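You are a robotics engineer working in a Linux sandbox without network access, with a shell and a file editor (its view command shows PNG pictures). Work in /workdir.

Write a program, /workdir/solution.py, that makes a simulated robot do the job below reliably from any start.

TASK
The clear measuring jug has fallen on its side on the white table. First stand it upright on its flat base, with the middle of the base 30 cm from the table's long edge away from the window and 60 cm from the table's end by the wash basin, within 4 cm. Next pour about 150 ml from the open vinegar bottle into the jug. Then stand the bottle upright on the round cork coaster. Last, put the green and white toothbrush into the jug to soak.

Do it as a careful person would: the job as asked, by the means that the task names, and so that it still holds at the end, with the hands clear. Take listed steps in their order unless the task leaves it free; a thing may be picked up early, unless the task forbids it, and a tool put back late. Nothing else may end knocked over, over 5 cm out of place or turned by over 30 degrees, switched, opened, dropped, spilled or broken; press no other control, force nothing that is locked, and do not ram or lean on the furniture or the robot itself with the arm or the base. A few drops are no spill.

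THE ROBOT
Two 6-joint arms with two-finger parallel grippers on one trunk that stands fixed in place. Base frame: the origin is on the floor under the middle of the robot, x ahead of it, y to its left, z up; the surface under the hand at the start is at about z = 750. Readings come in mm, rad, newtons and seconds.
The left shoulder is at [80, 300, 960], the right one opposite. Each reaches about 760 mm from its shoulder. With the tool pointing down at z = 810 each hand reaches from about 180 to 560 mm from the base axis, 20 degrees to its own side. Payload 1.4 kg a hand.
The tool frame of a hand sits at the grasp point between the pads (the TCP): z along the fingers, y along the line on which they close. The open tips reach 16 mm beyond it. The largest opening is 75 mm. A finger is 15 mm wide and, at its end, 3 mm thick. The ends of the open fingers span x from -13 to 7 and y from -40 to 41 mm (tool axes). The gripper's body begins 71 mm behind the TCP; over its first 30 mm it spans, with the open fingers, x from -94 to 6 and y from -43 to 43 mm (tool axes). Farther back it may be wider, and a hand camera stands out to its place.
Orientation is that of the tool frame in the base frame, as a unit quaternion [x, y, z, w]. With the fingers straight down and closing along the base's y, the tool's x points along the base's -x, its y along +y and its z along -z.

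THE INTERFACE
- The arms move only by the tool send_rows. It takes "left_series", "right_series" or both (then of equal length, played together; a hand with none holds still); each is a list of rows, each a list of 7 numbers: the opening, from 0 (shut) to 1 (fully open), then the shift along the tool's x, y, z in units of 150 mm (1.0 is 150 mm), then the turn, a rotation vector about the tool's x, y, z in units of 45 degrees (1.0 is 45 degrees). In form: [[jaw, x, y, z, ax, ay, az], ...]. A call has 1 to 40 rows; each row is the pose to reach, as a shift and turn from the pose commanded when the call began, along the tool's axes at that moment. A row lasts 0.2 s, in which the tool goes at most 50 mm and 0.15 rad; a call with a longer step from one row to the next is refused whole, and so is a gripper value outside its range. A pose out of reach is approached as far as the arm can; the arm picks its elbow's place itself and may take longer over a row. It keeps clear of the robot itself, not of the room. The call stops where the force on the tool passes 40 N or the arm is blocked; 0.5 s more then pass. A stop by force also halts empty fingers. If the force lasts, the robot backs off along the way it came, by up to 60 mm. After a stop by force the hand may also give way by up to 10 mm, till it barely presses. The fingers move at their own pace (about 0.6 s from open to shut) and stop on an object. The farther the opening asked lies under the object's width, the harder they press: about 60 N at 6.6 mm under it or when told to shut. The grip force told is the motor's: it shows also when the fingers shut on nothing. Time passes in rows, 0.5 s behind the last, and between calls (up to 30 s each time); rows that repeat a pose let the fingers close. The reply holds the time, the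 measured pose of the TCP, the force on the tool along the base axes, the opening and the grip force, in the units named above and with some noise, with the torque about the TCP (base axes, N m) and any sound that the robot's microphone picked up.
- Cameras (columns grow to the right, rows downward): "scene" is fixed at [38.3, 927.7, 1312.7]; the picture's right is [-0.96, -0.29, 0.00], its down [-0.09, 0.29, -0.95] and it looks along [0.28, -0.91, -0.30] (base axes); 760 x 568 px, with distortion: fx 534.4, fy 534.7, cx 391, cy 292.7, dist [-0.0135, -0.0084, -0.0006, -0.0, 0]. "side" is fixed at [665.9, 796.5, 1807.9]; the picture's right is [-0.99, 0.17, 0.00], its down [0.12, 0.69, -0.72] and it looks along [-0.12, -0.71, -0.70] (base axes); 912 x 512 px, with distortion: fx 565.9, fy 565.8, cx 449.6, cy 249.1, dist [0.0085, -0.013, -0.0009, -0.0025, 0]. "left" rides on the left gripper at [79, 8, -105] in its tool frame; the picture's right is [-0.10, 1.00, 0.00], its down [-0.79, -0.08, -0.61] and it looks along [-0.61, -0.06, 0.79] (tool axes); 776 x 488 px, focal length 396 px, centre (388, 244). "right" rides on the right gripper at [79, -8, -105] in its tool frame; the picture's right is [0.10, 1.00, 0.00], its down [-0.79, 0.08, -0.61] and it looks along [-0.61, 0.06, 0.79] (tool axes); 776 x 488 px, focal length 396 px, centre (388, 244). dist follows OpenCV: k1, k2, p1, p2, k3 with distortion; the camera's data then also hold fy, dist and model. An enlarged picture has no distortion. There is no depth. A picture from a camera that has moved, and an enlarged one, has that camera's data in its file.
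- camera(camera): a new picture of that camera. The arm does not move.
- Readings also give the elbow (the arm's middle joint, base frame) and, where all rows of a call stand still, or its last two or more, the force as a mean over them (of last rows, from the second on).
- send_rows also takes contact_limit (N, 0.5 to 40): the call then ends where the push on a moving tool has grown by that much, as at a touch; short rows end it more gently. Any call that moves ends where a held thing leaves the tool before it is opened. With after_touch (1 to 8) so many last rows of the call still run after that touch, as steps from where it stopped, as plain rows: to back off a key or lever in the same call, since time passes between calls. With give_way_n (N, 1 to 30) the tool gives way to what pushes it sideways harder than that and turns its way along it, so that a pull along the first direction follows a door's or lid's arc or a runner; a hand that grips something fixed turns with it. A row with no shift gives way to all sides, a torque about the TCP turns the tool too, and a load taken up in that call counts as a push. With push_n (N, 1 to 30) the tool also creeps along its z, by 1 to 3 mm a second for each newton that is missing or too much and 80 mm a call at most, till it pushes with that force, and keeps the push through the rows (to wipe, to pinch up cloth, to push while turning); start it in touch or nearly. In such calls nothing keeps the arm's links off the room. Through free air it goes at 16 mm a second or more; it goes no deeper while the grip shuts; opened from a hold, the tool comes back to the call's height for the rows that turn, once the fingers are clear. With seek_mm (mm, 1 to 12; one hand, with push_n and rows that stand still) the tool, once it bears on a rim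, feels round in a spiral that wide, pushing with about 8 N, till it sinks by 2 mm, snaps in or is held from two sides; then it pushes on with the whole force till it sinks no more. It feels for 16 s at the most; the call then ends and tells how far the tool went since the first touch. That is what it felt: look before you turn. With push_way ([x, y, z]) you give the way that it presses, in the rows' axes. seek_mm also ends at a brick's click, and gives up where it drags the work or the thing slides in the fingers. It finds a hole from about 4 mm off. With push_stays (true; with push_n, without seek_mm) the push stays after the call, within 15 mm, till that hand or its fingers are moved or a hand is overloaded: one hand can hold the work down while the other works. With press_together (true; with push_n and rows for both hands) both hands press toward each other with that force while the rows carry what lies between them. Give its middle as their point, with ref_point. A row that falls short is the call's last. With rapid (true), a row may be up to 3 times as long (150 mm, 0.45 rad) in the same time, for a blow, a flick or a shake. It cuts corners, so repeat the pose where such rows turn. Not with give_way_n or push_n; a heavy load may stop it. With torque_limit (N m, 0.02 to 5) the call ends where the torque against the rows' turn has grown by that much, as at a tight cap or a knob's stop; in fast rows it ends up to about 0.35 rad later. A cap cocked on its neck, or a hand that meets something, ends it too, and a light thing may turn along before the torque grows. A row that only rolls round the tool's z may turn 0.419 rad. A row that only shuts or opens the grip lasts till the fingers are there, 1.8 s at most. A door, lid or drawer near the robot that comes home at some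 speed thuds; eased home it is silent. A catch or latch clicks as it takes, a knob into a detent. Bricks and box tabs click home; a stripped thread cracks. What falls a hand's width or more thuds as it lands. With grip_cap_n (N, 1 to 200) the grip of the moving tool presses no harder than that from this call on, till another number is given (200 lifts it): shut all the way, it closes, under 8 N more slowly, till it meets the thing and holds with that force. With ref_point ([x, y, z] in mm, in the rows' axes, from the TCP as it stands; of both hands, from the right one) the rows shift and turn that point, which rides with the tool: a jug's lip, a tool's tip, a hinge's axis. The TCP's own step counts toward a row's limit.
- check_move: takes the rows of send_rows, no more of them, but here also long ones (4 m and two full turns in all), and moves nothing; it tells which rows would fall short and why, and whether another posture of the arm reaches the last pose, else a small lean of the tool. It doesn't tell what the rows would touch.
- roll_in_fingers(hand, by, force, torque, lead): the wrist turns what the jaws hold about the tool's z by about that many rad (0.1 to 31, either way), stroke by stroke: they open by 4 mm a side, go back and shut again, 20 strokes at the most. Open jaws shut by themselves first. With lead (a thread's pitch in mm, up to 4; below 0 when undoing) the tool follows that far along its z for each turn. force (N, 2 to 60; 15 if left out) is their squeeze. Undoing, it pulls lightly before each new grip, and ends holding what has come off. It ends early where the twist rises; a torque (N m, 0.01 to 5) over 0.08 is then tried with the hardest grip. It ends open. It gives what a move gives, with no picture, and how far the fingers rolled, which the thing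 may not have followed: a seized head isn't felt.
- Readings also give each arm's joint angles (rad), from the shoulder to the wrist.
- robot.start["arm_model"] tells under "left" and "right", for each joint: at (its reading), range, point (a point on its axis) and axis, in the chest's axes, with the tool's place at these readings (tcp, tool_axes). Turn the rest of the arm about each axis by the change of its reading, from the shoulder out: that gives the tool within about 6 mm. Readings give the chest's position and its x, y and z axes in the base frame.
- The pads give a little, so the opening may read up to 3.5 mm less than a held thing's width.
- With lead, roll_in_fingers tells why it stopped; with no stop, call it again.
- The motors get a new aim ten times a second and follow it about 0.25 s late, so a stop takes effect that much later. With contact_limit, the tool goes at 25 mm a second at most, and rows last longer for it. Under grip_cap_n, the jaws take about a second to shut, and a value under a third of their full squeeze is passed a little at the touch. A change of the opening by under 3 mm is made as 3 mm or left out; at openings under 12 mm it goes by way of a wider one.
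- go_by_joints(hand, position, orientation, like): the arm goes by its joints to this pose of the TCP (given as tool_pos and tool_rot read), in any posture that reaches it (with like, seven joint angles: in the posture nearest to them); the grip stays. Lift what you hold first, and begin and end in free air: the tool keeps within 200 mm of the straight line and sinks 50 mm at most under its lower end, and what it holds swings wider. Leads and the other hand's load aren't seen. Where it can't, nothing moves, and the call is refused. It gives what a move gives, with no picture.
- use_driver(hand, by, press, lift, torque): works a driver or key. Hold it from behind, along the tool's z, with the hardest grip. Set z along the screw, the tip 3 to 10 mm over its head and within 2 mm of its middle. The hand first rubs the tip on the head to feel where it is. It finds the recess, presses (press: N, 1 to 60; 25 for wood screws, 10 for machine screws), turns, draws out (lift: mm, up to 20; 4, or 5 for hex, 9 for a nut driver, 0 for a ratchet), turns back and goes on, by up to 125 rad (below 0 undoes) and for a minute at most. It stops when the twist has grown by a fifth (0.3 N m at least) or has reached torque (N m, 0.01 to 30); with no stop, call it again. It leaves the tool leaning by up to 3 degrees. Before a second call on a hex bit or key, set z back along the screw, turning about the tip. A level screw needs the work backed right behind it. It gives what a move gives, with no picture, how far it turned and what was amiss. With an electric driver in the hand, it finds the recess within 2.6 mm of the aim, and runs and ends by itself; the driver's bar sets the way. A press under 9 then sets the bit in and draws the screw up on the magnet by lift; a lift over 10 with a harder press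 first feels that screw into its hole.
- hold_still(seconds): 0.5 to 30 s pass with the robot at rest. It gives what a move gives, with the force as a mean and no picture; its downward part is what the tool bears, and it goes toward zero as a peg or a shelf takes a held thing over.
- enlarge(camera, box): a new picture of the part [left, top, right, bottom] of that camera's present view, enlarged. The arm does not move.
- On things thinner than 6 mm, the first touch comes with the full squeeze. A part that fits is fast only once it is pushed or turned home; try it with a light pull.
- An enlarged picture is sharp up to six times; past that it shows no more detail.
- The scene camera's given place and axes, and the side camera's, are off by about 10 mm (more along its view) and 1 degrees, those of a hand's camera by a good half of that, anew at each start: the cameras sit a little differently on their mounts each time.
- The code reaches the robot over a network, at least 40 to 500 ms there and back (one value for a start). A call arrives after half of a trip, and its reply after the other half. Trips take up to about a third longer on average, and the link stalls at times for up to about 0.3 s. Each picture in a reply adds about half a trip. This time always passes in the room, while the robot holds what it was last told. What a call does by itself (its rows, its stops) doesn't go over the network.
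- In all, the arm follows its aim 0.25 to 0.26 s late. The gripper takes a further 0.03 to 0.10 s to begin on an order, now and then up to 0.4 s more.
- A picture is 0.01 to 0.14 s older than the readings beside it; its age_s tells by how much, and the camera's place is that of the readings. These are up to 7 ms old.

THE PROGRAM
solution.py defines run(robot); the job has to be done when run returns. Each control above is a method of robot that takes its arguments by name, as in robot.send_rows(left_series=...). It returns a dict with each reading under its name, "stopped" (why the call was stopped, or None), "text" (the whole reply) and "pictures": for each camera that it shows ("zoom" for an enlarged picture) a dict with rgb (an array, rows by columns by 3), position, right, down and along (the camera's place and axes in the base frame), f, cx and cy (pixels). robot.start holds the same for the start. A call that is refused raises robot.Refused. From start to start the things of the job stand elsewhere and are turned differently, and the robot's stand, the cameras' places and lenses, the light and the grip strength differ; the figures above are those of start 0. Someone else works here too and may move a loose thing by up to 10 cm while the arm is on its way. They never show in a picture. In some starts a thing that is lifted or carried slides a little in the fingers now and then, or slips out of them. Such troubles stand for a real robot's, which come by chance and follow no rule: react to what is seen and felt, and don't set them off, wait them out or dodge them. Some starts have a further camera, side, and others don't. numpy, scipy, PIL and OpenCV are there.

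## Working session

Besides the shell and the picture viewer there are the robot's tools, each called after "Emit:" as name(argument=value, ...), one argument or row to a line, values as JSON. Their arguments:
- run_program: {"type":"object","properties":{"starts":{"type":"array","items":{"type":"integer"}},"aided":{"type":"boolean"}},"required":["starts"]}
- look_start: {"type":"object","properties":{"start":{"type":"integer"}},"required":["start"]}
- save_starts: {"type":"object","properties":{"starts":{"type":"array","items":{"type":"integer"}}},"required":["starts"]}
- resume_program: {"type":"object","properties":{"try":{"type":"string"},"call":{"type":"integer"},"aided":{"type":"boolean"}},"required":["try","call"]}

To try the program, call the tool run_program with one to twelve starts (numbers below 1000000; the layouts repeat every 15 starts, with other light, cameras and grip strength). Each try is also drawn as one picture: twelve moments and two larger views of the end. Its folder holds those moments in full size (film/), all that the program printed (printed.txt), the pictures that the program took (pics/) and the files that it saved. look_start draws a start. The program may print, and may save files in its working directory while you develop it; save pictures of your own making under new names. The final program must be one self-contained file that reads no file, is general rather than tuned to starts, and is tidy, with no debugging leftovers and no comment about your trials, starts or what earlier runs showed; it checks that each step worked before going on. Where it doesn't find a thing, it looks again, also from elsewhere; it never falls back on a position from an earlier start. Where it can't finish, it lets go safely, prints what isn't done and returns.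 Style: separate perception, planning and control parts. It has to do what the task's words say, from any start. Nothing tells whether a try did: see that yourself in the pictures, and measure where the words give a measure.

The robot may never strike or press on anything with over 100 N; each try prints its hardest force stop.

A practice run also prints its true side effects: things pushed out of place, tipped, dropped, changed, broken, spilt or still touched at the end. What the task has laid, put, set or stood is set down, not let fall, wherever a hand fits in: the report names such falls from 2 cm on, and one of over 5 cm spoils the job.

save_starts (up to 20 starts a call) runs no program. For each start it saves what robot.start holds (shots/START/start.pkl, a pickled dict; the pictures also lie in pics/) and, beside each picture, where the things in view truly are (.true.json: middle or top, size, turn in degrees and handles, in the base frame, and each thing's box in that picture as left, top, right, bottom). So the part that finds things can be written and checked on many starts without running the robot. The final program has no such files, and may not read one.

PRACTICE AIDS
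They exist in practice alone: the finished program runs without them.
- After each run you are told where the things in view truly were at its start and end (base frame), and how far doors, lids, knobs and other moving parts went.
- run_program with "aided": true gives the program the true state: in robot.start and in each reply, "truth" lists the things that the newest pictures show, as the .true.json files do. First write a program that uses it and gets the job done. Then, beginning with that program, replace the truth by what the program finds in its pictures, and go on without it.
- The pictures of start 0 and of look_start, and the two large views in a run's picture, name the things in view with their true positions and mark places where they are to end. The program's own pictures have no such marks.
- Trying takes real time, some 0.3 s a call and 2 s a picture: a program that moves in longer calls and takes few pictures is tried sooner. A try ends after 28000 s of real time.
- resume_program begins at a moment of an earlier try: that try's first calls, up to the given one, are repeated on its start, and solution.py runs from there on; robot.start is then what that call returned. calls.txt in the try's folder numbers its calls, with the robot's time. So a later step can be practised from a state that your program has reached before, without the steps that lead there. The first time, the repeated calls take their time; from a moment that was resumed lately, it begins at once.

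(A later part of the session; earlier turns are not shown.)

```bash
cd /workdir && cat src/c_planning.py; cat build.sh
```

```text
# ======================================================================================
# Planning
# ======================================================================================

STAND = np.array([[-110, -470, 790], [150, 470, 857.0]])       # the plate that carries the arms
MAST = np.array([[-40, 0, 850], [-40, 0, 1700.0]])
JOINT_SLACK = 0.07
CLUTTER = 8.0                                                   # added to the table, for the low things on it
SAG_PER_KG, MOST_SAG = 90.0, 79.0                               # with more sag the robot takes the arm as blocked
PARKED = np.array([0, -0.3, 1.3, 1.3, np.pi / 2, 0])


def hand_spheres(side, opening):
    """Spheres (x, y, z, radius) that cover a hand, in its tool frame; the fingers come first."""
    levels = [(11, 3, (2, -4)), (0, 4, (2, -9)), (-14, 5, (1, -10, -20)), (-28, 7, (0, -16, -32)),
              (-43, 9, (-2, -20, -37, -54)), (-58, 11, (-4, -24, -44, -64, -84))]
    fingers = [(x, s * (opening / 2 + r), z, r) for s in (-1, 1) for z, r, xs in levels for x in xs]
    plate = [(x, y, -77, 15) for x in (-82, -63, -44, -25, -6) for y in (-31, -10, 10, 31)]
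    motors = [(-44, 0, z, 34) for z in (-105, -135, -165, -180)] + [(-83, 0, -97, 16)]
    y = 8 if side == "left" else -8
    camera = [(x, y, -120, 10) for x in (0, 18, 36, 54)] + [(80, y, -119, 21)]
    return np.array(fingers + plate + motors + camera, float)


FINGER_SPHERES = 38


def arm_spheres(kinematics, hand, q):
    """Centres (..., n, 3) and radii of spheres over the hand, the wrist and the two long links."""
    points, link, T = kinematics.chain(q)
    shoulder, elbow, end, wrist = np.moveaxis(points, -2, 0)
    links = [(wrist - 70 * link[..., 0], 46), (wrist + 40 * link[..., 0], 30), (end, 46)]
    links += [(elbow + s * (end - elbow), 44) for s in (0.8, 0.6, 0.4, 0.2)] + [(elbow, 56)]
    links += [(shoulder + s * (elbow - shoulder), 40) for s in (0.8, 0.6, 0.4, 0.2)]
    centres = np.concatenate([apply(T, hand[:, :3]), np.stack([c for c, _ in links], -2)], -2)
    return centres, np.r_[hand[:, 3], [r for _, r in links]]


def skin(centres, radii):
    """Points on the surfaces of spheres."""
    directions = unit([v for v in itertools.product((-1, 0, 1), repeat=3) if any(v)])
    return (centres[..., None, :] + radii[:, None, None] * directions).reshape(-1, 3)


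def with_sag(points, kg):
    """Points on an arm, and where the robot takes them to be: a loaded arm hangs below its command."""
    return np.vstack([points, points + SAG_PER_KG * kg * UP]) if abs(kg) > 0.1 else points


def segment_distance(points, a, b):
    a, b = a[..., None, :], b[..., None, :]
    s = np.clip(((points - a) * (b - a)).sum(-1) / ((b - a) ** 2).sum(-1), 0, 1)
    return np.linalg.norm(points - a - s[..., None] * (b - a), axis=-1)


class Space:
    """The free space of one arm, with what it holds, among the things on the table and the other arm."""

    def __init__(self, arm, other, other_q, clouds, limits, opening, load=None, kg=0.0):
        self.kinematics, self.limits, self.other_shoulder, self.kg = arm.kinematics, limits, other.kinematics.base, kg
        self.hand = hand_spheres(arm.side, opening)
        self.own, self.roll_sign = len(self.hand), 0
        if load is not None:
            self.hand = np.vstack([self.hand, np.c_[load, np.zeros(len(load))]])
        self.tree = cKDTree(np.vstack(list(clouds) + [[[0, 0, -1000]]]))
        centres, radii = self.other_spheres = arm_spheres(other.kinematics, hand_spheres(other.side, MAX_OPENING), other_q)
        column = other.kinematics.base + [[10, 0, 0], [0, 0, -60]]
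        self.other = cKDTree(with_sag(skin(np.vstack([centres, column]), np.r_[radii, 55, 55]), other.load - kg))

    def rolled(self, sign):
        """This space with the wrist rolled to one side only: camera uppermost, it cannot change sides and stay level."""
        space = copy.copy(self)
        space.roll_sign = sign
        return space

    def clearance(self, q, low=0.0, enough=60.0):
        """The least gap to anything, up to enough; the table counts as lower by low for fingers and load."""
        q = np.asarray(q, float)
        centres, radii = arm_spheres(self.kinematics, self.hand, q)
        held = len(self.hand)
        height = centres[..., 2] - TABLE_Z - CLUTTER
        height[..., :FINGER_SPHERES] += low
        height[..., self.own:held] += low
        gap = np.minimum(height, (self.limits[:, 3] - centres @ self.limits[:, :3].T).min(-1))
        outside = np.maximum(STAND[0] - centres, centres - STAND[1])
        gap = np.minimum(gap, np.linalg.norm(np.maximum(outside, 0), axis=-1))
        gap = np.minimum(gap, segment_distance(centres, *MAST) - 45)
        for tree, extra in ((self.tree, 0), (self.other, 20)):
            gap = np.minimum(gap, tree.query(centres, distance_upper_bound=enough + 75)[0] - extra)
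        gap = (gap - radii).min(-1)

        shoulder, elbow, end, _ = np.moveaxis(self.kinematics.chain(q)[0], -2, 0)
        base = self.kinematics.base
        near, size = centres[..., :held + 3, :], radii[:held + 3]
        own = np.minimum(segment_distance(near, base + [10, 0, 0], base - [0, 0, 100]) - 48,
                         segment_distance(near, shoulder, elbow) - 30) - size
        front = np.r_[:FINGER_SPHERES, self.own - 5:held]
        fore = segment_distance(centres[..., front, :], elbow, end) - 30 - radii[front]
        return np.minimum(np.minimum(gap, enough), np.minimum(own.min(-1), fore.min(-1)) + 10)

    def sag(self, q):
        """By how much the load draws the tool below its command."""
        points, link, T = self.kinematics.chain(q)
        levers = ((T[..., None, :3, 3] - points[..., :3, :]) * np.cross(link[..., None, :, 1], UP)).sum(-1)
        return 9.81e-3 * self.kg * (levers ** 2 / STIFFNESS[1:4]).sum(-1)

    def solve(self, T):
        """Joint angles for tool poses, and whether they are within easy reach."""
        q, slack = self.kinematics.inverse(T)
        return q, slack > JOINT_SLACK

    def rate(self, poses, low=0.0, wanted=30.0):
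        """How easily the tool goes through each series of poses (..., n, 4, 4): 1 is with ease, below 0 not at all."""
        q, slack = self.kinematics.inverse(poses)
        slack = slack.min(-1) - JOINT_SLACK
        smooth = np.abs(np.diff(q, axis=-2)).max((-1, -2)) < 0.45
        rating = np.where(smooth & (q[..., 0, 5] * self.roll_sign >= 0), np.minimum(slack / 0.3, 1), -1.0)
        rating = np.min([rating, np.sin(q[..., 4]).min(-1) / 0.35, (MOST_SAG - self.sag(q).max(-1)) / 14], axis=0)
        for part in np.array_split(np.flatnonzero(rating > 0), 1 + rating.size // 400):
            if len(part):
                gap = self.clearance(q.reshape(-1, *q.shape[-2:])[part], low, wanted).min(-1)
                rating.flat[part] = np.minimum(rating.flat[part], (gap - 4) / (wanted - 4))
        return rating

    def levelled(self, q, up):
        """Postures near q in which the tool's direction up is plumb."""
        T = self.kinematics.forward(q)
        now = T[..., :3, :3] @ up
        T[..., :3, :3] = turn(unit(np.cross(now, UP)) * np.arccos(np.clip(now[..., 2:], -1, 1))) @ T[..., :3, :3]
        return self.kinematics.inverse(T)

    def leg(self, a, b, up=None):
        """Postures from a to b, or None where they leave the arm's reach."""
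        q = np.linspace(a, b, int(np.abs(b - a).max() / 0.04) + 3)
        if up is None:
            return q
        q, slack = self.levelled(q, up)
        least = min(JOINT_SLACK / 2, slack[0], slack[-1])
        return q if slack.min() >= least and np.abs(np.diff(q, axis=0)).max() < 0.2 else None

    def is_free(self, q, ends, margin):
        """Whether postures keep the margin; near the ends (posture, gap) that gap is enough."""
        if q is None:
            return False
        need = np.min([np.minimum(margin, gap - 2 + 20 * np.abs(q - end).max(-1)) for end, gap in ends], axis=0)
        return all((self.clearance(q[part], enough=margin + 1) >= need[part]).all()
                   for part in (slice(3, None, 6), slice(None)) if len(q[part]))

    def route(self, start, goal, up=None, margin=25.0, tries=500):
        """A free path of postures, by a tree grown from both ends and then cut short; None if there is none."""
        ends = [(q, max(float(self.clearance(q)), -5.0)) for q in (start, goal)]

        def free(a, b):
            return self.is_free(self.leg(a, b, up), ends, margin)

        corners = [start, goal] if free(start, goal) else self.search(start, goal, up, margin, tries, free)
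        if corners is None:
            return None
        path, i = [], 0
        while i < len(corners) - 1:
            j = next(j for j in range(len(corners) - 1, i, -1) if j == i + 1 or free(corners[i], corners[j]))
            path.append(self.leg(corners[i], corners[j], up))
            i = j
        return np.vstack(path)

    def search(self, start, goal, up, margin, tries, free):
        rng = np.random.default_rng(0)
        count = 12 * tries
        spread = np.linspace(0.15, 0.9, count)[:, None]
        via = start + rng.uniform(0, 1, (count, 1)) * (goal - start) + spread * rng.normal(size=(count, 6))
        slack = self.kinematics.slack(via)
        if up is not None:
            via, slack = self.levelled(via, up)
        via = via[slack > JOINT_SLACK][:3 * tries]
        via = via[self.clearance(via) > margin + 5][:tries]
        length = np.linalg.norm(via - start, axis=1) + np.linalg.norm(via - goal, axis=1)
        trees = [[[start]], [[goal]]]
        for q in via[np.argsort(length)]:
            ways = []
            for tree in trees:
                nearest = sorted(tree, key=lambda way: np.linalg.norm(way[-1] - q))[:2]
                options = [tree[0]] + [way for way in nearest if way is not tree[0]]
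                way = next((way for way in options if free(way[-1], q)), None)
                if way is not None:
                    tree.append(way + [q])
                    ways.append(tree[-1])
            if len(ways) == 2:
                return ways[0] + ways[1][-2::-1]
        return None


def in_frame(points):
    """Whether points, given in a hand camera's axes, are in its picture and clear of the open fingers."""
    depth = np.maximum(points[..., 2], 1)
    x, y = np.abs(points[..., 0]) / depth, points[..., 1] / depth
    return (x < 0.9) & (-0.56 < y) & (y < 0.36) & ~((y > -0.16) & (0.2 < x) & (x < 0.52 + 1.05 * y))


def viewing_postures(space, mount, now, points, eye, count=10000):
    """Free postures, best first, whose camera shows the points from about the eye, or else from farther round them."""
    rng, middle = np.random.default_rng(1), points.mean(0)
    offset = rng.normal(size=(count, 3)) * np.geomspace(12, 200, count)[:, None]
    swing = rng.normal(size=count) * rng.permutation(np.geomspace(0.03, 1.2, count))
    eyes = middle + about(2, swing) @ (eye - middle) + offset
    aim = np.c_[rng.normal(0, 0.15, count), rng.normal(-0.24, 0.1, count), np.ones(count)]
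    R = tool_axes(middle - eyes, np.cross(middle - eyes, rng.normal(size=(count, 3))))
    cameras = pose(R @ np.swapaxes(tool_axes(aim, np.cross(aim, [1, 0, 0])), 1, 2), eyes)
    q, ok = space.solve(cameras @ inverse(mount))
    framed = in_frame(apply(inverse(cameras), points))
    cost = np.linalg.norm(offset, axis=1) / 50 + 2.5 * np.abs(swing) + 2 * np.linalg.norm(aim[:, :2] - [0, -0.24], axis=1)
    cost += 3 * np.maximum(0, np.abs(q[:, 4] - np.pi / 2) - 1.0) + 0.3 * np.linalg.norm(q - now, axis=1) + 10 * (1 - framed.mean(1))
    order, found = np.flatnonzero(ok)[np.argsort(cost[ok])], []
    centres, radii = (part[space.other_spheres[1] > 12] for part in space.other_spheres)
    for part in np.array_split(order, 1 + len(order) // 300):
        if not len(part) or len(found) > 20 and cost[part[0]] > np.sort(cost[found])[20]:
            break
        part = part[space.clearance(q[part], enough=36.0) > 35]
        hidden = (segment_distance(centres, cameras[part, None, :3, 3], points[None]) < radii).any(-1)
        cost[part] += 10 * (framed[part] & hidden).mean(1)
        found += list(part)
    return q[sorted(found, key=lambda k: cost[k])]


def way_up(space, tool, height):
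    """Poses that raise the tool as far as the arm can, a little aslant where that keeps it clearer of its neighbours."""
    ways = np.vstack([[0, 0, 0], circle(0.4, 0, 8)]) + UP
    poses = shift(ways[:, None] * np.linspace(0, height, 17)[:, None]) @ tool
    q, slack = space.kinematics.inverse(poses)
    reached = np.cumprod(slack >= np.minimum(JOINT_SLACK / 2, slack[:, :1]), axis=1) > 0
    gaps = np.minimum.accumulate(space.clearance(q[:, 1:], low=100, enough=25), axis=1) + space.clearance(q[:, 1:], 100, 25)
    best = (((gaps + 20) * reached[:, 1:]).mean(1) + 3 * (np.arange(len(ways)) == 0)).argmax()
    return poses[best, reached[best]]


class Scene:
    """Where the table and the things on it were last seen."""
    SHAPES = {"jug": Jug, "bottle": Bottle, "brush": Brush, "sprayer": Sprayer, "coaster": Coaster}
    TALL = ("jug", "bottle", "sprayer")
    TOLERANCES = {"jug": (22.0, 33.0), "bottle": (16.0, 28.0)}       # for their places: at first, and once accepted

    def __init__(self):
        self.corner, self.poses, self.vinegar = None, {}, 0.0
        self.sought = dict.fromkeys(self.SHAPES)      # things to be looked for, with the place where each last was
        self.accepted = set()                         # things that are not to be set anew for a few mm

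    def __getitem__(self, name):
        return self.poses.get(name)

    def __setitem__(self, name, T):
        if T is not None:
            self.poses[name] = T
            self.sought.pop(name, None)

    def doubt(self, *names):
        """These things are likely where they were, but have to be seen again."""
        self.sought.update({name: self[name][:3, 3] for name in names if name in self.poses})

    def lose(self, name):
        self.doubt(name)
        self.poses.pop(name, None)

    def lost_tall(self):
        return [name for name in self.TALL if name in self.sought and name not in self.poses]

    @property
    def jug_place(self):
        return apply(self.corner, [[FROM_LONG_EDGE, -FROM_END, 0]])[0]

    def area(self, near=None, reach=190.0):
        """The bounds in x and in y of the part of the table that is worked on, or of its part round a place."""
        bounds = np.array(WORK_AREA)
        if self.corner is not None:
            bounds[0], bounds[1, 1] = self.corner[0, 3] + np.array([10, WORK_DEPTH]), self.corner[1, 3] - 10
        if near is None:
            return bounds
        return np.clip(np.clip(near[:2], *bounds.T)[:, None] + [-reach, reach], bounds[:, :1], bounds[:, 1:])

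    def clouds(self, without=()):
        return [apply(T, self.SHAPES[name].points()) for name, T in self.poses.items() if name not in without]

    def ceiling(self, name, near):
        """A layer of points as high as a thing, over where it may stand."""
        return area_grid(TABLE_Z + self.SHAPES[name].HEIGHT, 25.0, self.area(near, 140.0)).reshape(-1, 3)

    def limits(self):
        """Half spaces that keep the arms off the dispenser, the basin and the wall."""
        if self.corner is None:
            return np.array([[1, 0, 0, 660], [0, 1, 0, 800], [0, -1, 0, 560.0]])
        across, along, corner = self.corner[:3, 0], self.corner[:3, 1], self.corner[:3, 3]
        return np.array([[*across, across @ corner + WORK_DEPTH], [*along, along @ corner + 150], [*-along, 1250 - along @ corner]])

    def stands_at(self, name, place):
        T, tolerance = self[name], self.TOLERANCES[name][name in self.accepted]
        return T is not None and is_upright(T) and np.hypot(*(T[:3, 3] - place)[:2]) < tolerance

    def jug_in_place(self):
        return self.corner is not None and self.stands_at("jug", self.jug_place)

    def bottle_on_coaster(self):
        return self["coaster"] is not None and self.stands_at("bottle", self["coaster"][:3, 3])

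    def brush_in_jug(self):
        jug, brush = self["jug"], self["brush"]
        if jug is None or brush is None or not is_upright(jug):
            return False
        x, y, z = apply(inverse(jug) @ brush, [[Brush.HALF, 0, 0]])[0]
        return np.hypot(x, y) < Jug.BASE_RADIUS and z < 25 and abs(brush[2, 0]) > 0.5


#!/bin/sh
cd /workdir
SRC="src/a_geometry.py src/b_perception.py src/b_things.py src/b_vinegar.py src/c_planning.py src/c_plans.py src/d_control.py src/e_job.py"
if [ "$1" = final ]; then cat $SRC src/f_run.py | grep -v "# DEBUG" > solution.py; else cat $SRC $1 > solution.py; fi
python3 -m py_compile solution.py; date
```

```bash
cd /workdir && cat src/c_plans.py
```

```text
def backed(poses, lengths):
    """Tool poses (..., 4, 4) drawn back along the fingers by each of the lengths: (..., n, 4, 4)."""
    return poses[..., None, :, :] @ shift(-np.outer(lengths, UP))


def raised(poses, heights):
    return shift(np.outer(heights, UP)) @ poses[..., None, :, :]


def gap_to(clouds, points):
    """The least distance from each set of points (..., n, 3) to the clouds, up to 100."""
    tree = cKDTree(np.vstack(list(clouds) + [[[0, 0, -1000]]]))
    return np.minimum(tree.query(points, distance_upper_bound=100)[0].min(-1), 100)


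def fits_hand(grasps, shape, opening, least):
    """Which grasps (tool poses in the thing's frame) let the open hand come in without touching the thing."""
    hand, tree = hand_spheres("left", opening), cKDTree(shape.points(4.0))
    gap = tree.query(apply(backed(grasps, (0, 15, 30)), hand[:, :3]))[0] - hand[:, 3]
    return (gap[..., :FINGER_SPHERES].min((1, 2)) > least) & (gap[..., FINGER_SPHERES:].min((1, 2)) > 7)


Handling = collections.namedtuple("Handling", [
    "opening",      # with which the hand comes
    "standoffs",    # the distances from which it looks again
    "press",        # how far it sinks before it shuts, so that the fingertips surely touch the table
    "held",         # the range of its opening once the thing is held
    "mass",         # in kg
    "low",          # how much lower than elsewhere the fingers may go
    "lift",         # how high the thing is lifted
    "rest"])        # the height of the thing's origin when it rests on the table
HANDLING = {"jug": Handling(38.0, (80, 34), 0.0, (-1, 9), 0.12, 25.0, 60.0, 0.0),
            "bottle": Handling(MAX_OPENING, (85, 52), 0.0, (58, 70), 0.68, 25.0, 170.0, 0.0),
            "brush": Handling(44.0, (90, 35), 5.0, (3, 18), 0.0, 60.0, 80.0, Brush.AXIS_Z)}


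def jug_grasps():
    """Pinches of the wall at the rim, clear of handle and spout, with the fingers slanted along the rim."""
    grasps = np.array([pose(about(2, place)) @ pose(about(1, Jug.TAPER) @ tool_axes(-UP, [way, 0, 0]) @ about(1, -slant), [58, 0, 134])
                       for place in np.radians(np.r_[45:136:15, -135:-44:15]) for way in (1, -1)
                       for slant in np.radians([0, 20, 35, 45, 55])])
    return grasps[fits_hand(grasps, Jug, HANDLING["jug"].opening, 1.5)]


def bottle_grasps():
    """Grips round the body from the side, the fingers along x and a little downward."""
    grasps = np.array([pose(about(1, dip) @ tool_axes([1, 0, 0], [0, way, 0]), [0, 0, height]) @ shift([0, 0, 4])
                       for way in (1, -1) for height in (92, 106) for dip in np.radians([10, 18, 25, 34])])
    return grasps[fits_hand(grasps, Bottle, MAX_OPENING, 1.0)]


def camera_is_up(grasp):
    return grasp[2, 0] > 0


def brush_grasps():
    """Grips across the handle near its end, the fingers slanted toward the head."""
    grasps = []
    for x, way, slant in itertools.product((-84, -72), (1, -1), np.radians([-15, 0, 12, 24, 36])):
        R = about(1, -slant) @ tool_axes(-UP, [0, way, 0])
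        lowest = (np.array([[-9, 0, 13], [0, 0, 16], [7, 0, 16]]) @ R[2]).min()
        grasps.append(pose(R, np.array([x, 0, 0]) - R[:, 2] * (lowest + Brush.AXIS_Z - 1.5) / R[2, 2]))
    return np.array(grasps)


def rate_pick(space, name, tools):
    way = np.concatenate([backed(tools, np.linspace(HANDLING[name].standoffs[0], 0, 4)), raised(tools, (25, 50))], -3)
    return space.rate(way, HANDLING[name].low)


def rate_place(space, name, tools):
    way = np.concatenate([raised(tools, (50, 25)), backed(tools, np.linspace(0, HANDLING[name].standoffs[0], 4))], -3)
    return space.rate(way, HANDLING[name].low)


def ranked(rating, count):
    """Index tuples of the best ratings above zero."""
    order = np.argsort(-rating, axis=None)[:count]
    return [np.unravel_index(k, rating.shape) for k in order if rating.flat[k] > 0]


def best_rating(options):
    return options[0][0] if options else -1.0


def joint_rating(*ratings):
    """Mostly the worst of the ratings; the others decide between equals."""
    ratings = np.broadcast_arrays(*ratings)
    return np.min(ratings, axis=0) * (1 + 0.3 * np.mean(np.clip(ratings, 0, 1), axis=0))


def jug_goals(scene):
    """The jug's poses at its place, and how well each leaves room round it; the handle should not face the bottle."""
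    goals = pose(about(2, np.radians(np.arange(0, 360, 10))), scene.jug_place)
    room = (gap_to(scene.clouds(without=("jug", "brush")), apply(goals, Jug.points(15))) - 8) / 35
    return goals, np.minimum(room, 1.0 - 0.35 * np.maximum(0, goals[:, :3, 0] @ unit([-0.5, 1, 0])))


def plan_jug(space, scene):
    """Options (rating, grasp), best first, for taking the jug to its place."""
    grasps, (goals, room) = jug_grasps(), jug_goals(scene)
    pick = rate_pick(space, "jug", scene["jug"] @ grasps)
    grasps, pick = grasps[pick > 0], pick[pick > 0]
    if not len(grasps):
        return []
    rating = joint_rating(pick[:, None], rate_place(space, "jug", goals @ grasps[:, None]), room).max(1)
    return [(rating[k], grasps[k]) for k, in ranked(rating, 5)]


def spun(T, step=10):
    return T @ pose(about(2, np.radians(np.arange(0, 360, step))))


class Pour:
    """The held bottle's poses as it tips toward a heading, its lip as low over the jug as bottle and hand allow."""
    TILTS = np.radians(np.arange(0, 111, 5))
    LIP = np.array([Bottle.LIP_RADIUS, 0, Bottle.HEIGHT])
    SHORT = np.interp(np.degrees(TILTS), [0, 15, 45, 110], [120, 100, 20, 20])     # of the jug's middle
    LEAST = np.interp(np.degrees(TILTS), [0, 60], [Bottle.HEIGHT + HANDLING["bottle"].lift, Jug.HEIGHT + 28])

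    def __init__(self, grasp, spin, way):
        self.way, self.spin = way, spin
        hand = hand_spheres("left", 2 * Bottle.RADIUS)
        body = np.vstack([Bottle.points(6.0), skin(apply(grasp, hand[:, :3]), hand[:, 3] + 6)]) @ about(2, spin).T
        body = (body - self.LIP) @ np.swapaxes(about(1, self.TILTS), 1, 2)
        aside = np.maximum(np.hypot(body[..., 0] - self.SHORT[:, None], body[..., 1]) - Jug.RIM_RADIUS - 8, 0)
        heights = (np.where(aside < 14, Jug.HEIGHT + np.sqrt(np.maximum(14 ** 2 - aside ** 2, 0)), 42) - body[..., 2]).max(1)
        self.heights = np.maximum(np.maximum.accumulate(heights[::-1])[::-1], self.LEAST)

    def poses(self, jug, degrees):
        """Bottle poses (ways, tilts, 4, 4)."""
        way, tilts = np.asarray(self.way)[..., None], np.radians(degrees)
        lip = jug[:3, 3] - np.interp(tilts, self.TILTS, self.SHORT)[:, None] * heading(way)
        lip = lip + np.interp(tilts, self.TILTS, self.heights)[:, None] * UP
        return pose(about(2, way) @ about(1, tilts), lip) @ shift(-self.LIP) @ pose(about(2, self.spin))


def plan_pour(space, scene, grasp):
    """Options (rating, pour), best first."""
    ways = np.radians(np.arange(0, 360, 15))
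    spins = np.radians(np.arange(-90, 91, 22.5)) - np.arctan2(grasp[1, 2], grasp[0, 2])
    others = scene.clouds(without=("bottle", "jug")) + [apply(scene["jug"], np.vstack([Jug.HANDLE, [-72, 0, Jug.HEIGHT]]))]
    toward_watcher = heading(ways) @ unit((space.other_shoulder - scene["jug"][:3, 3]) * [0.3, 1, 0])
    open_view = np.interp(toward_watcher, [-1, -0.5, 0, 1], [0.05, 0.3, 0.75, 1.0])
    rating = []
    for spin in spins:
        pour = Pour(grasp, spin, ways)
        bottles = pour.poses(scene["jug"], np.arange(0, 101, 10))
        room = gap_to(others, apply(bottles, Bottle.points(25))).min(-1)
        drop = np.interp(np.radians(70), pour.TILTS, pour.heights) - Jug.HEIGHT
        rating.append(joint_rating(space.rate(bottles @ grasp, wanted=16.0), (room - 8) / 14, min(1, 45 / drop), open_view))
    rating = np.array(rating)
    return [(rating[k, m], Pour(grasp, spins[k], ways[m])) for k, m in ranked(rating, 8)]


class Dose:
    """How far to tip the bottle next: each degree frees about as much vinegar, which then runs out over some seconds."""
    FIRST, LAST, ML_PER_DEGREE, LAG = 68.0, 102.0, 25.0, 3.5

    def __init__(self, amount):
        self.amount, self.tilt, self.pending, self.flowing, self.steps = amount, self.FIRST, 0.0, False, 0

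    def restart(self, amount):
        """Go on from a settled amount; a top-up goes back to the last tilt and at least one step further."""
        self.amount, self.pending, self.steps = amount, 0.3 * self.pending, 0

    def advance(self):
        if self.flowing:
            wanted = np.clip(0.7 * (AMOUNT_ML - self.amount) + 5, 15, 60)
            step = np.clip((wanted - self.pending) / self.ML_PER_DEGREE, 0, 2)
        else:
            step = (3.0 if self.tilt < 76 else 2.0) if self.amount < 70 else 1.0
        self.tilt, self.pending, self.steps = self.tilt + step, self.pending + step * self.ML_PER_DEGREE, self.steps + 1

    def note(self, reading, seconds):
        """Take in the gauge's reading; where it lags far behind, go by what should have run."""
        run = self.pending * (1 - np.exp(-seconds / self.LAG))
        self.pending -= run
        self.flowing = self.flowing or reading > self.amount + 8
        if self.flowing:
            self.amount = max(reading, self.amount + run * (0.4 if reading > self.amount - 8 else 1.0))

    @property
    def complete(self):
        return self.tilt > self.LAST or self.flowing and self.steps > 0 and self.amount + 0.6 * self.pending + 7 > AMOUNT_ML


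def plan_set_down(space, name, goals, grasp, liking=1.0):
    """Options (rating, goal), best first."""
    rating = joint_rating(rate_place(space, name, goals @ grasp), liking)
    return [(rating[k], goals[k]) for k, in ranked(rating, 8)]


def coaster_goals(scene):
    return spun(shift(scene["coaster"][:3, 3] + Coaster.HEIGHT * UP))


def plan_coaster(space, scene, grasp):
    return plan_set_down(space, "bottle", coaster_goals(scene), grasp)


def resting_goals(scene, name, origin, textures):
    """Poses in which a thing rests on the table round its origin, and how well each keeps near it and clear of the rest."""
    offsets = np.vstack([[0, 0, 0], circle(60, 0, 6), circle(120, 0, 12), circle(180, 0, 12)])
    goals = spun(shift(np.r_[origin[:2], TABLE_Z + HANDLING[name].rest] + offsets)[:, None], 20).reshape(-1, 4, 4)
    points, area = apply(goals, Scene.SHAPES[name].points(20)), scene.area()
    inside = ((points[..., :2] > area[:, 0]) & (points[..., :2] < area[:, 1] - 60)).all((1, 2))
    away = np.hypot(*(goals[:, :2, 3] - origin[:2]).T)
    plain = np.max([texture.plain_share(points * [1, 1, 0]) for texture in textures], axis=0)
    missing = [lathe([0, 50], [0, 150], 15) * [1, 1, 0] + np.r_[place[:2], TABLE_Z] for other, place in scene.sought.items()
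               if place is not None and scene[other] is None and other != "brush"]
    rating = np.min([(gap_to(scene.clouds(without=(name,)), points) - 8) / 30, 0.2 + gap_to(missing, points) / 20,
                     1 - away / 400, np.where(away < 1, 1, 0.1 + 0.9 * plain ** 12)], axis=0)
    return goals, np.where(inside, rating, -1.0)


def bottle_holds(space, scene, needs):
    """The ways (space, grasp, rating) of holding the bottle with which all the plans in needs can be carried out."""
    for grasp in bottle_grasps():
        for sign in (1, -1) if camera_is_up(grasp) else (0,):
            ratings = [0.7 if sign else 1.0]
            for plan in needs:
                ratings.append(min(best_rating(plan(space.rolled(sign), scene, grasp)), 1.0) if ratings[-1] > 0 else -1.0)
            if ratings[-1] > 0:
                yield space.rolled(sign), grasp, ratings


def plan_bottle(space, scene, needs):
    """Options (rating, grasp), best first, for taking the bottle."""
    options = []
    for room, grasp, ratings in bottle_holds(space, scene, needs):
        grasps = spun(np.eye(4)) @ grasp
        rating = joint_rating(rate_pick(room, "bottle", scene["bottle"] @ grasps), *ratings)
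        options += [(rating[k], grasps[k]) for k, in ranked(rating, 3)]
    return sorted(options, key=lambda option: -option[0])[:8]


def rate_bottle_places(space, scene, standing, needs):
    """How well the bottle can be taken, from any side, where it stands in each of the poses."""
    rating = np.full(len(standing), -1.0)
    for room, grasp, ratings in bottle_holds(space, scene, needs):
        rating = np.maximum(rating, np.minimum(rate_pick(room, "bottle", standing @ grasp), min(ratings)))
    return np.where(distance(standing[:, None], standing) < 1, rating, -1.0).max(1)


def brush_goals(scene):
    """Poses of the brush with its head on the jug's floor and its handle leaning toward the far rim."""
    ways, leans, spins = np.meshgrid(np.radians(np.arange(0, 360, 20)), np.radians([6, 15, 24]),
                                     np.radians(np.arange(0, 360, 30)), indexing="ij")
    R = about(2, ways) @ about(1, np.pi / 2 - leans) @ about(0, spins)
    head = scene["jug"][:3, 3] + heading(ways) * 30 + (Jug.FLOOR + 7) * UP
    spout = np.abs(heading(ways) @ scene["jug"][:3, 0])
    return (pose(R, head) @ shift([-Brush.HALF, 0, 0])).reshape(-1, 4, 4), (1 - 1.2 * (0.42 - leans) - 0.05 * spout).ravel()


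def plan_dip(space, scene, grasp):
    """Options (rating, goal), best first, for lowering the brush into the jug from above its rim."""
    goals, liking = brush_goals(scene)
    tools = goals @ grasp
    way = np.concatenate([raised(tools, np.linspace(Jug.HEIGHT + 25, 0, 5)), backed(tools, (25, 50))], -3)
    rating = joint_rating(space.rate(way, wanted=16.0), liking)
    return [(rating[k], goals[k]) for k, in ranked(rating, 8)]


def rate_brush_grasps(space, scene, lying):
    """How well each grasp takes the brush from each of its lying poses into the jug: (poses, grasps)."""
    grasps = brush_grasps()
    pick = rate_pick(space, "brush", lying[:, None] @ grasps)
    dip = [best_rating(plan_dip(space, scene, g)) if p > 0 else -1 for g, p in zip(grasps, pick.max(0))]
    return joint_rating(pick, dip)


def rate_brush_places(space, scene, lying):
    return rate_brush_grasps(space, scene, lying).max(1)


def plan_brush(space, scene):
    """Options (rating, grasp), best first, for a grasp with which the brush goes into the jug."""
    rating, grasps = rate_brush_grasps(space, scene, scene["brush"][None])[0], brush_grasps()
    return [(rating[k], grasps[k]) for k, in ranked(rating, 4)]


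def plan_brush_move(space, scene):
    """Options (rating, grasp), best first, for just taking the brush up."""
    grasps = np.concatenate([shift([x, 0, 0]) @ brush_grasps() for x in (0, 40, 90)])
    rating = joint_rating(rate_pick(space, "brush", scene["brush"] @ grasps), 1 - np.abs(grasps[:, 0, 2]))
    return [(rating[k], grasps[k]) for k, in ranked(rating, 4)]
```

```bash
cd /workdir && cat src/d_control.py
```

```text
# ======================================================================================
# Control
# ======================================================================================

class Trouble(Exception):
    """A step did not go as planned."""


class Lost(Trouble):
    """A thing is not where it was taken to be."""


class Stopped(Trouble):
    """An arm was stopped on its way, and may have touched something."""


def tool_reading(reply, side):
    return pose(Rotation.from_quat(reply[side + "_tool_rot"]).as_matrix(), reply[side + "_tool_pos"])


class Arm:
    """Moves one arm along true tool poses. The calibration turns them into what the motors must read."""
    DRAG = np.array([0.0025, 0.001, 0.001, 0.001, 0.004, 0.004])      # rad lost to friction without any torque
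    FRICTION = np.array([0.1, 0.105, 0.095, 0.07, 0.07, 0.07])        # share of the torque that friction takes

    def __init__(self, robot, side, calibration):
        self.robot, self.side, self.calibration = robot, side, calibration
        self.kinematics = calibration.kinematics[side]
        self.grip, self.load = 1.0, 0.0       # the opening asked for, and the kg that the hand bears
        self.holds, self.held = None, None    # the name of the thing in the hand, and its pose in the tool frame
        self.trim = np.zeros((2, 6))          # what the joints need beyond the reckoned lead: always, and the way they go
        self.way = np.zeros(6)                # how each joint last went against its friction, from -1 to 1
        self.read(robot.start)
        self.aim = self.reading
        self.command = self.kinematics.forward(self.reading)

    def read(self, reply):
        """The joint angles are taken from the tool's pose, which is told more finely, where the two agree."""
        self.reply, self.opening = reply, reply[self.side + "_width"]
        told = np.array(reply[self.side + "_joint angles"])[JOINTS]
        fine = self.kinematics.inverse(tool_reading(reply, self.side))[0]
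        self.reading = fine if np.abs(fine - told).max() < 0.004 else told

    @property
    def pose(self):
        return self.calibration.tool(self.side, self.reading, self.load)

    @property
    def q(self):
        return self.kinematics.inverse(self.pose)[0]

    def lead(self, q, load):
        """By how much the command must lead the soft joints to bear a load, and to overcome their friction."""
        own, total = gravity_torques(self.kinematics, q, 0.0), gravity_torques(self.kinematics, q, load)
        return (own - total) / STIFFNESS, self.DRAG + self.FRICTION * np.abs(total) / STIFFNESS

    def commanded(self, q):
        return self.kinematics.forward(np.clip(q, self.kinematics.low + 0.005, self.kinematics.high - 0.005))

    def send(self, commands, **options):
        """Send commanded poses as rows. Returns why the arm stopped, or None."""
        steps = inverse(self.command) @ commands
        rows = np.c_[np.full(len(steps), self.grip), steps[:, :3, 3] / 150, turn_of(steps) / (np.pi / 4)]
        self.read(self.robot.send_rows(**{self.side + "_series": rows.tolist()}, **options))
        self.command = commands[-1]
        stopped = self.reply["stopped"] or next((str(v) for k, v in self.reply.items() if "out of reach" in k), None)
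        if not stopped or self.only_sagged(stopped):
            return None
        self.load = self.load if self.opening > 1.5 else 0.0
        self.aim, self.trim = self.reading, np.zeros((2, 6))
        self.take_command(self.commanded(self.reading + 0.85 * self.lead(self.reading, self.load)[0]))
        return stopped

    def only_sagged(self, stopped):
        """Whether a loaded arm that was taken as blocked gets to its aim after all."""
        def miss():
            return distance(*self.kinematics.forward(np.array([self.reading, self.aim])))
        print("  STOP", stopped, round(miss()))  # DEBUG
        return "blocked" in stopped and self.load > 0.3 and miss() < 90 and self.take_command(self.command) and miss() < 25

    def take_command(self, command):
        """A stop replaces the commanded pose by one that is not told: give the arm a known one again."""
        self.command = command
        try:
            self.read(self.robot.go_by_joints(hand=self.side, position=command[:3, 3].tolist(),
                                              orientation=Rotation.from_matrix(command[:3, :3]).as_quat().tolist(),
                                              like=self.reply[self.side + "_joint angles"]))
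        except self.robot.Refused:
            return False
        return True

    def drive(self, q, sag, friction, **options):
        """One call through joint readings, each led against the load and against friction."""
        way, ways = np.zeros(6), []
        for step in np.diff(np.vstack([self.reading, q]), axis=0):
            way = np.clip(way + np.clip(step / 0.002, -0.7, 0.7), -1, 1)
            ways.append(way)
        led, self.way = q + sag + self.trim[0] + np.array(ways) * np.maximum(friction + self.trim[1], 0), way
        if np.abs(sag[-1]).max() > 0.04:
            # the robot takes an arm that rests far from its command as blocked, unless it reads a force to match:
            # friction bears some of the load at the shoulder and the wrist, and the elbow keeps its strain
            strain = np.r_[way[0], np.sign(sag[-1, 1:4]) * [-0.7, 1.6, -0.3], way[4:]]
            led, self.way = np.vstack([led, np.tile(led[-1] + (strain - way) * friction[-1], (4, 1))]), np.zeros(6)
        commands = self.commanded(led)
        first = between(self.command, commands[0], int(row_count(self.command, commands[0])) + 2)[1:-1]
        self.aim = q[-1]
        return self.send(np.concatenate([first, commands]), **options)

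    def follow(self, poses, speed=1.0, loads=None, **options):
        """Go through true tool poses, starting and ending gently. Returns why the arm stopped, or None."""
        loads = np.full(len(poses), self.load) if loads is None else loads
        q = self.calibration.readings(self.side, poses, loads)
        q += np.linspace(1, 0, len(q))[:, None] * (self.reading - q[0])
        sag, friction = self.lead(q, loads)
        T = self.kinematics.forward(q + sag)
        done = np.r_[0, np.cumsum(np.maximum(row_count(T[:-1], T[1:]), np.abs(np.diff(q, axis=0)).max(1) / 0.14) + 1e-6)]
        calls = int(done[-1] / speed / 30) + 1
        rows = np.arange(int(done[-1] / speed / calls) + 4) + 0.5
        at = np.cumsum(np.tile(np.minimum(3, np.minimum(rows, rows[::-1])), calls))
        table = np.stack([np.interp(at / at[-1] * done[-1], done, c) for c in np.c_[q, sag, friction, loads].T], -1)
        for part in np.split(table, calls):
            self.load = part[-1, 18]
            stopped = self.drive(*np.split(part[:, :18], 3, axis=1), **options)
            if stopped:
                return stopped
        return None

    def run(self, poses, speed=1.0, loads=None):
        stopped = self.follow(poses, speed, loads)
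        if stopped:
            raise Stopped(f"the {self.side} arm was stopped: {stopped}")

    def travel(self, path, speed=1.0):
        self.trim = np.zeros((2, 6))
        self.run(self.kinematics.forward(path), speed)

    def slide(self, goal, speed=0.5):
        """A straight move to a true tool pose."""
        self.run(between(self.pose, goal, 12), speed)

    def learn(self):
        """Take in by how much the last move fell short in free air: as friction, as bias and as weight."""
        shares = np.array([1 - self.way ** 2 / 2, self.way / 2])
        self.trim, self.aim = np.clip(self.trim + shares * (self.aim - self.reading), -0.06, 0.06), self.reading
        if self.load > 0.2:
            per_kg, friction = self.lead(self.reading, 1.0)
            more = (per_kg / friction ** 2) @ self.trim[0] / ((per_kg / friction ** 2) @ per_kg)
            self.load += more
            self.trim[0] -= more * per_kg

    def move_to(self, goal, speed=0.5, within=2.5):
        """A straight move, repeated until the soft joints have brought the tool to this true pose."""
        log = []  # DEBUG
        for _ in range(4):
            self.slide(goal, speed)
            self.learn()
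            miss = max(distance(self.pose, goal), 100 * np.linalg.norm(turn_of(inverse(goal) @ self.pose)))
            log.append(round(miss, 1))  # DEBUG
            if miss < within:
                break
        print("  move", *log, "load %.2f" % self.load)  # DEBUG

    def bear(self, load):
        """Take up a load, or leave it to the table, without moving."""
        self.trim = np.zeros((2, 6))
        self.run(np.repeat(self.pose[None], 8, 0), 0.2, np.linspace(self.load, load, 8))

    def rest(self):
        """Take the strain off the joints' friction, so that the arm does not creep."""
        self.aim = self.reading
        self.send(self.commanded(self.reading + self.lead(self.reading, self.load)[0])[None])

    def set_grip(self, opening, rows=4, **options):
        self.grip = float(np.clip(opening / MAX_OPENING, 0, 1))
        self.send(np.repeat(self.command[None], rows, 0), **options)

    def wait(self, seconds):
        self.read(self.robot.hold_still(seconds=seconds))


def row_count(A, B):
    """How many rows the steps between poses take, with some room to spare."""
    return np.maximum(distance(A, B) / 40, np.linalg.norm(turn_of(inverse(A) @ B), axis=-1) / 0.12)


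class Eyes:
    """Takes pictures with the hands' cameras and ties each into the calibration."""

    def __init__(self, robot, arms, calibration, scene):
        self.robot, self.arms, self.calibration, self.scene = robot, arms, calibration, scene

    def look(self, arm, tie=True):
        arm.wait(0.5)
        view = View(self.robot.camera(camera=arm.side)["pictures"][arm.side], arm.side, arm.reading, arm.opening, arm.load)
        self.calibration.add(view)
        self.mask(view)
        if tie and self.calibration.connect(len(self.calibration.views) - 1, reach=24):
            self.calibration.solve(rounds=4)
        return view

    def enlarge(self, view, points):
        """A new, sharper picture of the points, while the arm still stands where it took the view."""
        pixels, size = view.project(points), np.array(view.rgb.shape[1::-1], float)
        box = size * np.clip((np.ptp(pixels, axis=0) / size).max() * 1.25, 1 / 6, 1)
        corner = np.clip((pixels.min(0) + pixels.max(0) - box) / 2, 0, size - box)
        reply = self.robot.enlarge(camera=view.side, box=np.r_[corner, corner + box].round().tolist())
        part = View(reply["pictures"]["zoom"], view.side, view.q, view.opening, view.load, whole=view)
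        self.mask(part)
        return part

    def mask(self, view):
        """Mark what the arms hide, and where known things hide the table."""
        to_camera = inverse(view.pose)
        for piece in hand_outlines(view.opening):
            view.hide(apply(inverse(self.calibration.mount(view.side)), piece), 0.015 if self.calibration.fingertips else 0.06)
        for arm in self.arms.values():
            hand = hand_spheres(arm.side, arm.opening)
            centres, radii = arm_spheres(arm.kinematics, hand, arm.q)
            for k in range(len(hand) + 3 if arm.side == view.side else 0, len(radii)):
                view.hide(apply(to_camera, skin(centres[k:k + 1], radii[k:k + 1])), 0.005)
            if arm.holds:
                self.scene[arm.holds] = arm.pose @ arm.held
        for cloud in self.scene.clouds():
            view.hide(apply(to_camera, cloud), 0.02, view.bare)


def make_calibration(start):
    chest = np.array(start["chest position"])
    kinematics = {side: Kinematics(start["arm_model"][side], chest) for side in SIDES}
    mounts = {}
    for side in SIDES:
        picture = start["pictures"][side]
        axes = Rotation.from_matrix(np.stack([picture[k] for k in ("right", "down", "along")], -1)).as_matrix()
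        mounts[side] = inverse(tool_reading(start, side)) @ pose(axes, picture["position"])
    return Calibration(kinematics, mounts)
```

```bash
cd /workdir && rm -rf dev/src_bak6 && cp -r src dev/src_bak6 && grep -n '.\{121,\}' src/*.py | grep -v "# DEBUG" | cut -c1-260; cat dev/ed.py
```

```text
src/b_perception.py:148:    GRID = np.stack(np.meshgrid(np.arange(40, 1040, STEP), np.arange(-800, 900, STEP), [TABLE_Z], indexing="ij"), -1)[:, :, 0]
src/b_perception.py:166:        cells = np.clip(((points[..., :2] - self.ORIGIN) / self.STEP).round().astype(int), 0, np.array(self.valid.shape) - 1)
src/b_perception.py:178:            score = cv2.matchTemplate(theirs[i - wide:i + size + wide, j - wide:j + size + wide], mine[here], cv2.TM_CCORR)
src/b_perception.py:184:            fine = [0.5 * (s[0] - s[2]) / (s[0] - 2 * s[1] + s[2] - 1e-12) for s in (score[a - 1:a + 2, b], score[a, b - 1:b + 2])]
src/b_perception.py:251:        if view.texture is None or view.rgb is not None and np.abs((view.texture.pose - view.pose) * [400, 400, 400, 1]).max() > 2:
src/b_perception.py:258:        overlap = np.array([(mine.valid[::4, ::4] * v.texture.valid[::4, ::4]).sum(dtype=int) if j != i and v.texture else 0
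src/b_things.py:31:    return [curve(heading(np.arctan2(eye[:, 1], eye[:, 0]) + s * spread)[:, None] * radii + heights * UP) for s in (-1, 1)]
src/b_things.py:50:    lines += [ring(Bottle.RING_RADIUS, Bottle.RING_Z + z, n) for z in (-2.5, 2.5)] + [ring(Bottle.LIP_RADIUS, Bottle.HEIGHT, n)]
src/b_things.py:51:    return lines + flanks(eye, (Bottle.RADIUS, 10), (Bottle.RADIUS, 128), 2 * n) + flanks(eye, (30.3, 145), (17.7, 180), n)
src/b_things.py:186:        lines = [front(eye, radius, z, 10) for z in (low, high)] + flanks(eye, (radius - inset, low), (radius - inset, high), 10)
src/b_things.py:224:        rows = np.arange(len(offsets))[:, None] + slopes[:, None, None] * (along - along.mean()) / (offsets[1] - offsets[0])
src/b_things.py:240:    inner, outer = (radius > Bottle.RADIUS) & (radius < Coaster.RADIUS - 3), (radius > Coaster.RADIUS + 4) & (radius < 66)
src/b_vinegar.py:35:        points = heading(angles)[:, None] * (Jug.radius(self.HEIGHTS) - Jug.WALL)[:, None, None] + self.HEIGHTS[:, None, None] * UP
src/b_vinegar.py:56:        level = np.where(lines > 0, lines + 0.015 * depths, 0).argmax()      # refraction makes lines too, but lower down
src/c_planning.py:66:        centres, radii = self.other_spheres = arm_spheres(other.kinematics, hand_spheres(other.side, MAX_OPENING), other_q)
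src/c_planning.py:71:        """This space with the wrist rolled to one side only: camera uppermost, it cannot change sides and stay level."""
src/c_planning.py:210:    cost = np.linalg.norm(offset, axis=1) / 50 + 2.5 * np.abs(swing) + 2 * np.linalg.norm(aim[:, :2] - [0, -0.24], axis=1)
src/c_planning.py:211:    cost += 3 * np.maximum(0, np.abs(q[:, 4] - np.pi / 2) - 1.0) + 0.3 * np.linalg.norm(q - now, axis=1) + 10 * (1 - framed.mean(1))
src/c_planning.py:225:    """Poses that raise the tool as far as the arm can, a little aslant where that keeps it clearer of its neighbours."""
src/c_planning.py:230:    gaps = np.minimum.accumulate(space.clearance(q[:, 1:], low=100, enough=25), axis=1) + space.clearance(q[:, 1:], 100, 25)
src/c_planning.py:290:        return np.array([[*across, across @ corner + WORK_DEPTH], [*along, along @ corner + 150], [*-along, 1250 - along @ corner]])
src/c_plans.py:39:    grasps = np.array([pose(about(2, place)) @ pose(about(1, Jug.TAPER) @ tool_axes(-UP, [way, 0, 0]) @ about(1, -slant), [58, 0, 134])
src/c_plans.py:127:        heights = (np.where(aside < 14, Jug.HEIGHT + np.sqrt(np.maximum(14 ** 2 - aside ** 2, 0)), 42) - body[..., 2]).max(1)
src/c_plans.py:142:    others = scene.clouds(without=("bottle", "jug")) + [apply(scene["jug"], np.vstack([Jug.HANDLE, [-72, 0, Jug.HEIGHT]]))]
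src/c_plans.py:151:        rating.append(joint_rating(space.rate(bottles @ grasp, wanted=16.0), (room - 8) / 14, min(1, 45 / drop), open_view))
src/c_plans.py:157:    """How far to tip the bottle next: each degree frees about as much vinegar, which then runs out over some seconds."""
src/c_plans.py:185:        return self.tilt > self.LAST or self.flowing and self.steps > 0 and self.amount + 0.6 * self.pending + 7 > AMOUNT_ML
src/c_plans.py:203:    """Poses in which a thing rests on the table round its origin, and how well each keeps near it and clear of the rest."""
src/c_plans.py:210:    missing = [lathe([0, 50], [0, 150], 15) * [1, 1, 0] + np.r_[place[:2], TABLE_Z] for other, place in scene.sought.items()
src/c_plans.py:223:                ratings.append(min(best_rating(plan(space.rolled(sign), scene, grasp)), 1.0) if ratings[-1] > 0 else -1.0)
src/c_plans.py:253:    return (pose(R, head) @ shift([-Brush.HALF, 0, 0])).reshape(-1, 4, 4), (1 - 1.2 * (0.42 - leans) - 0.05 * spout).ravel()
src/d_control.py:31:        self.trim = np.zeros((2, 6))          # what the joints need beyond the reckoned lead: always, and the way they go
src/d_control.py:79:        return "blocked" in stopped and self.load > 0.3 and miss() < 90 and self.take_command(self.command) and miss() < 25
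src/d_control.py:116:        done = np.r_[0, np.cumsum(np.maximum(row_count(T[:-1], T[1:]), np.abs(np.diff(q, axis=0)).max(1) / 0.14) + 1e-6)]
src/d_control.py:194:        view = View(self.robot.camera(camera=arm.side)["pictures"][arm.side], arm.side, arm.reading, arm.opening, arm.load)
src/d_control.py:215:            view.hide(apply(inverse(self.calibration.mount(view.side)), piece), 0.015 if self.calibration.fingertips else 0.06)
src/e_job.py:5:FINDERS = {"jug": find_jug, "bottle": find_bottle, "coaster": find_coaster, "sprayer": find_sprayer, "brush": find_brush}
src/e_job.py:108:        swept = skin(*arm_spheres(arm.kinematics, hand_spheres(arm.side, MAX_OPENING), arm.kinematics.inverse(tools)[0]))
src/e_job.py:116:        arms = sorted((a for a in self.arms.values() if not a.holds), key=lambda a: np.linalg.norm(a.kinematics.base - place))
src/e_job.py:250:            goal[:2, 3] = (goal[:2, 3] + self.scene[onto][:2, 3]) / 2       # one flat view is no surer than the earlier ones
src/e_job.py:384:        shown = np.vstack([foot, apply(jug, circle(60, Jug.HEIGHT, 5)), apply(pour.poses(jug, [40])[0], np.outer([120, 180, 230], UP))])
def edit(p):
    global s,path
    path='/workdir/src/'+p; s=open(path).read()
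def rep(a,b,n=1):
    global s
    assert s.count(a)==n,(s.count(a),a)
    s=s.replace(a,b)
def cut(a,b,new):
    global s
    i=s.index(a); j=s.index(b,i) if b else len(s); s=s[:i]+new+s[j:]
def save(): open(path,'w').write(s)
```

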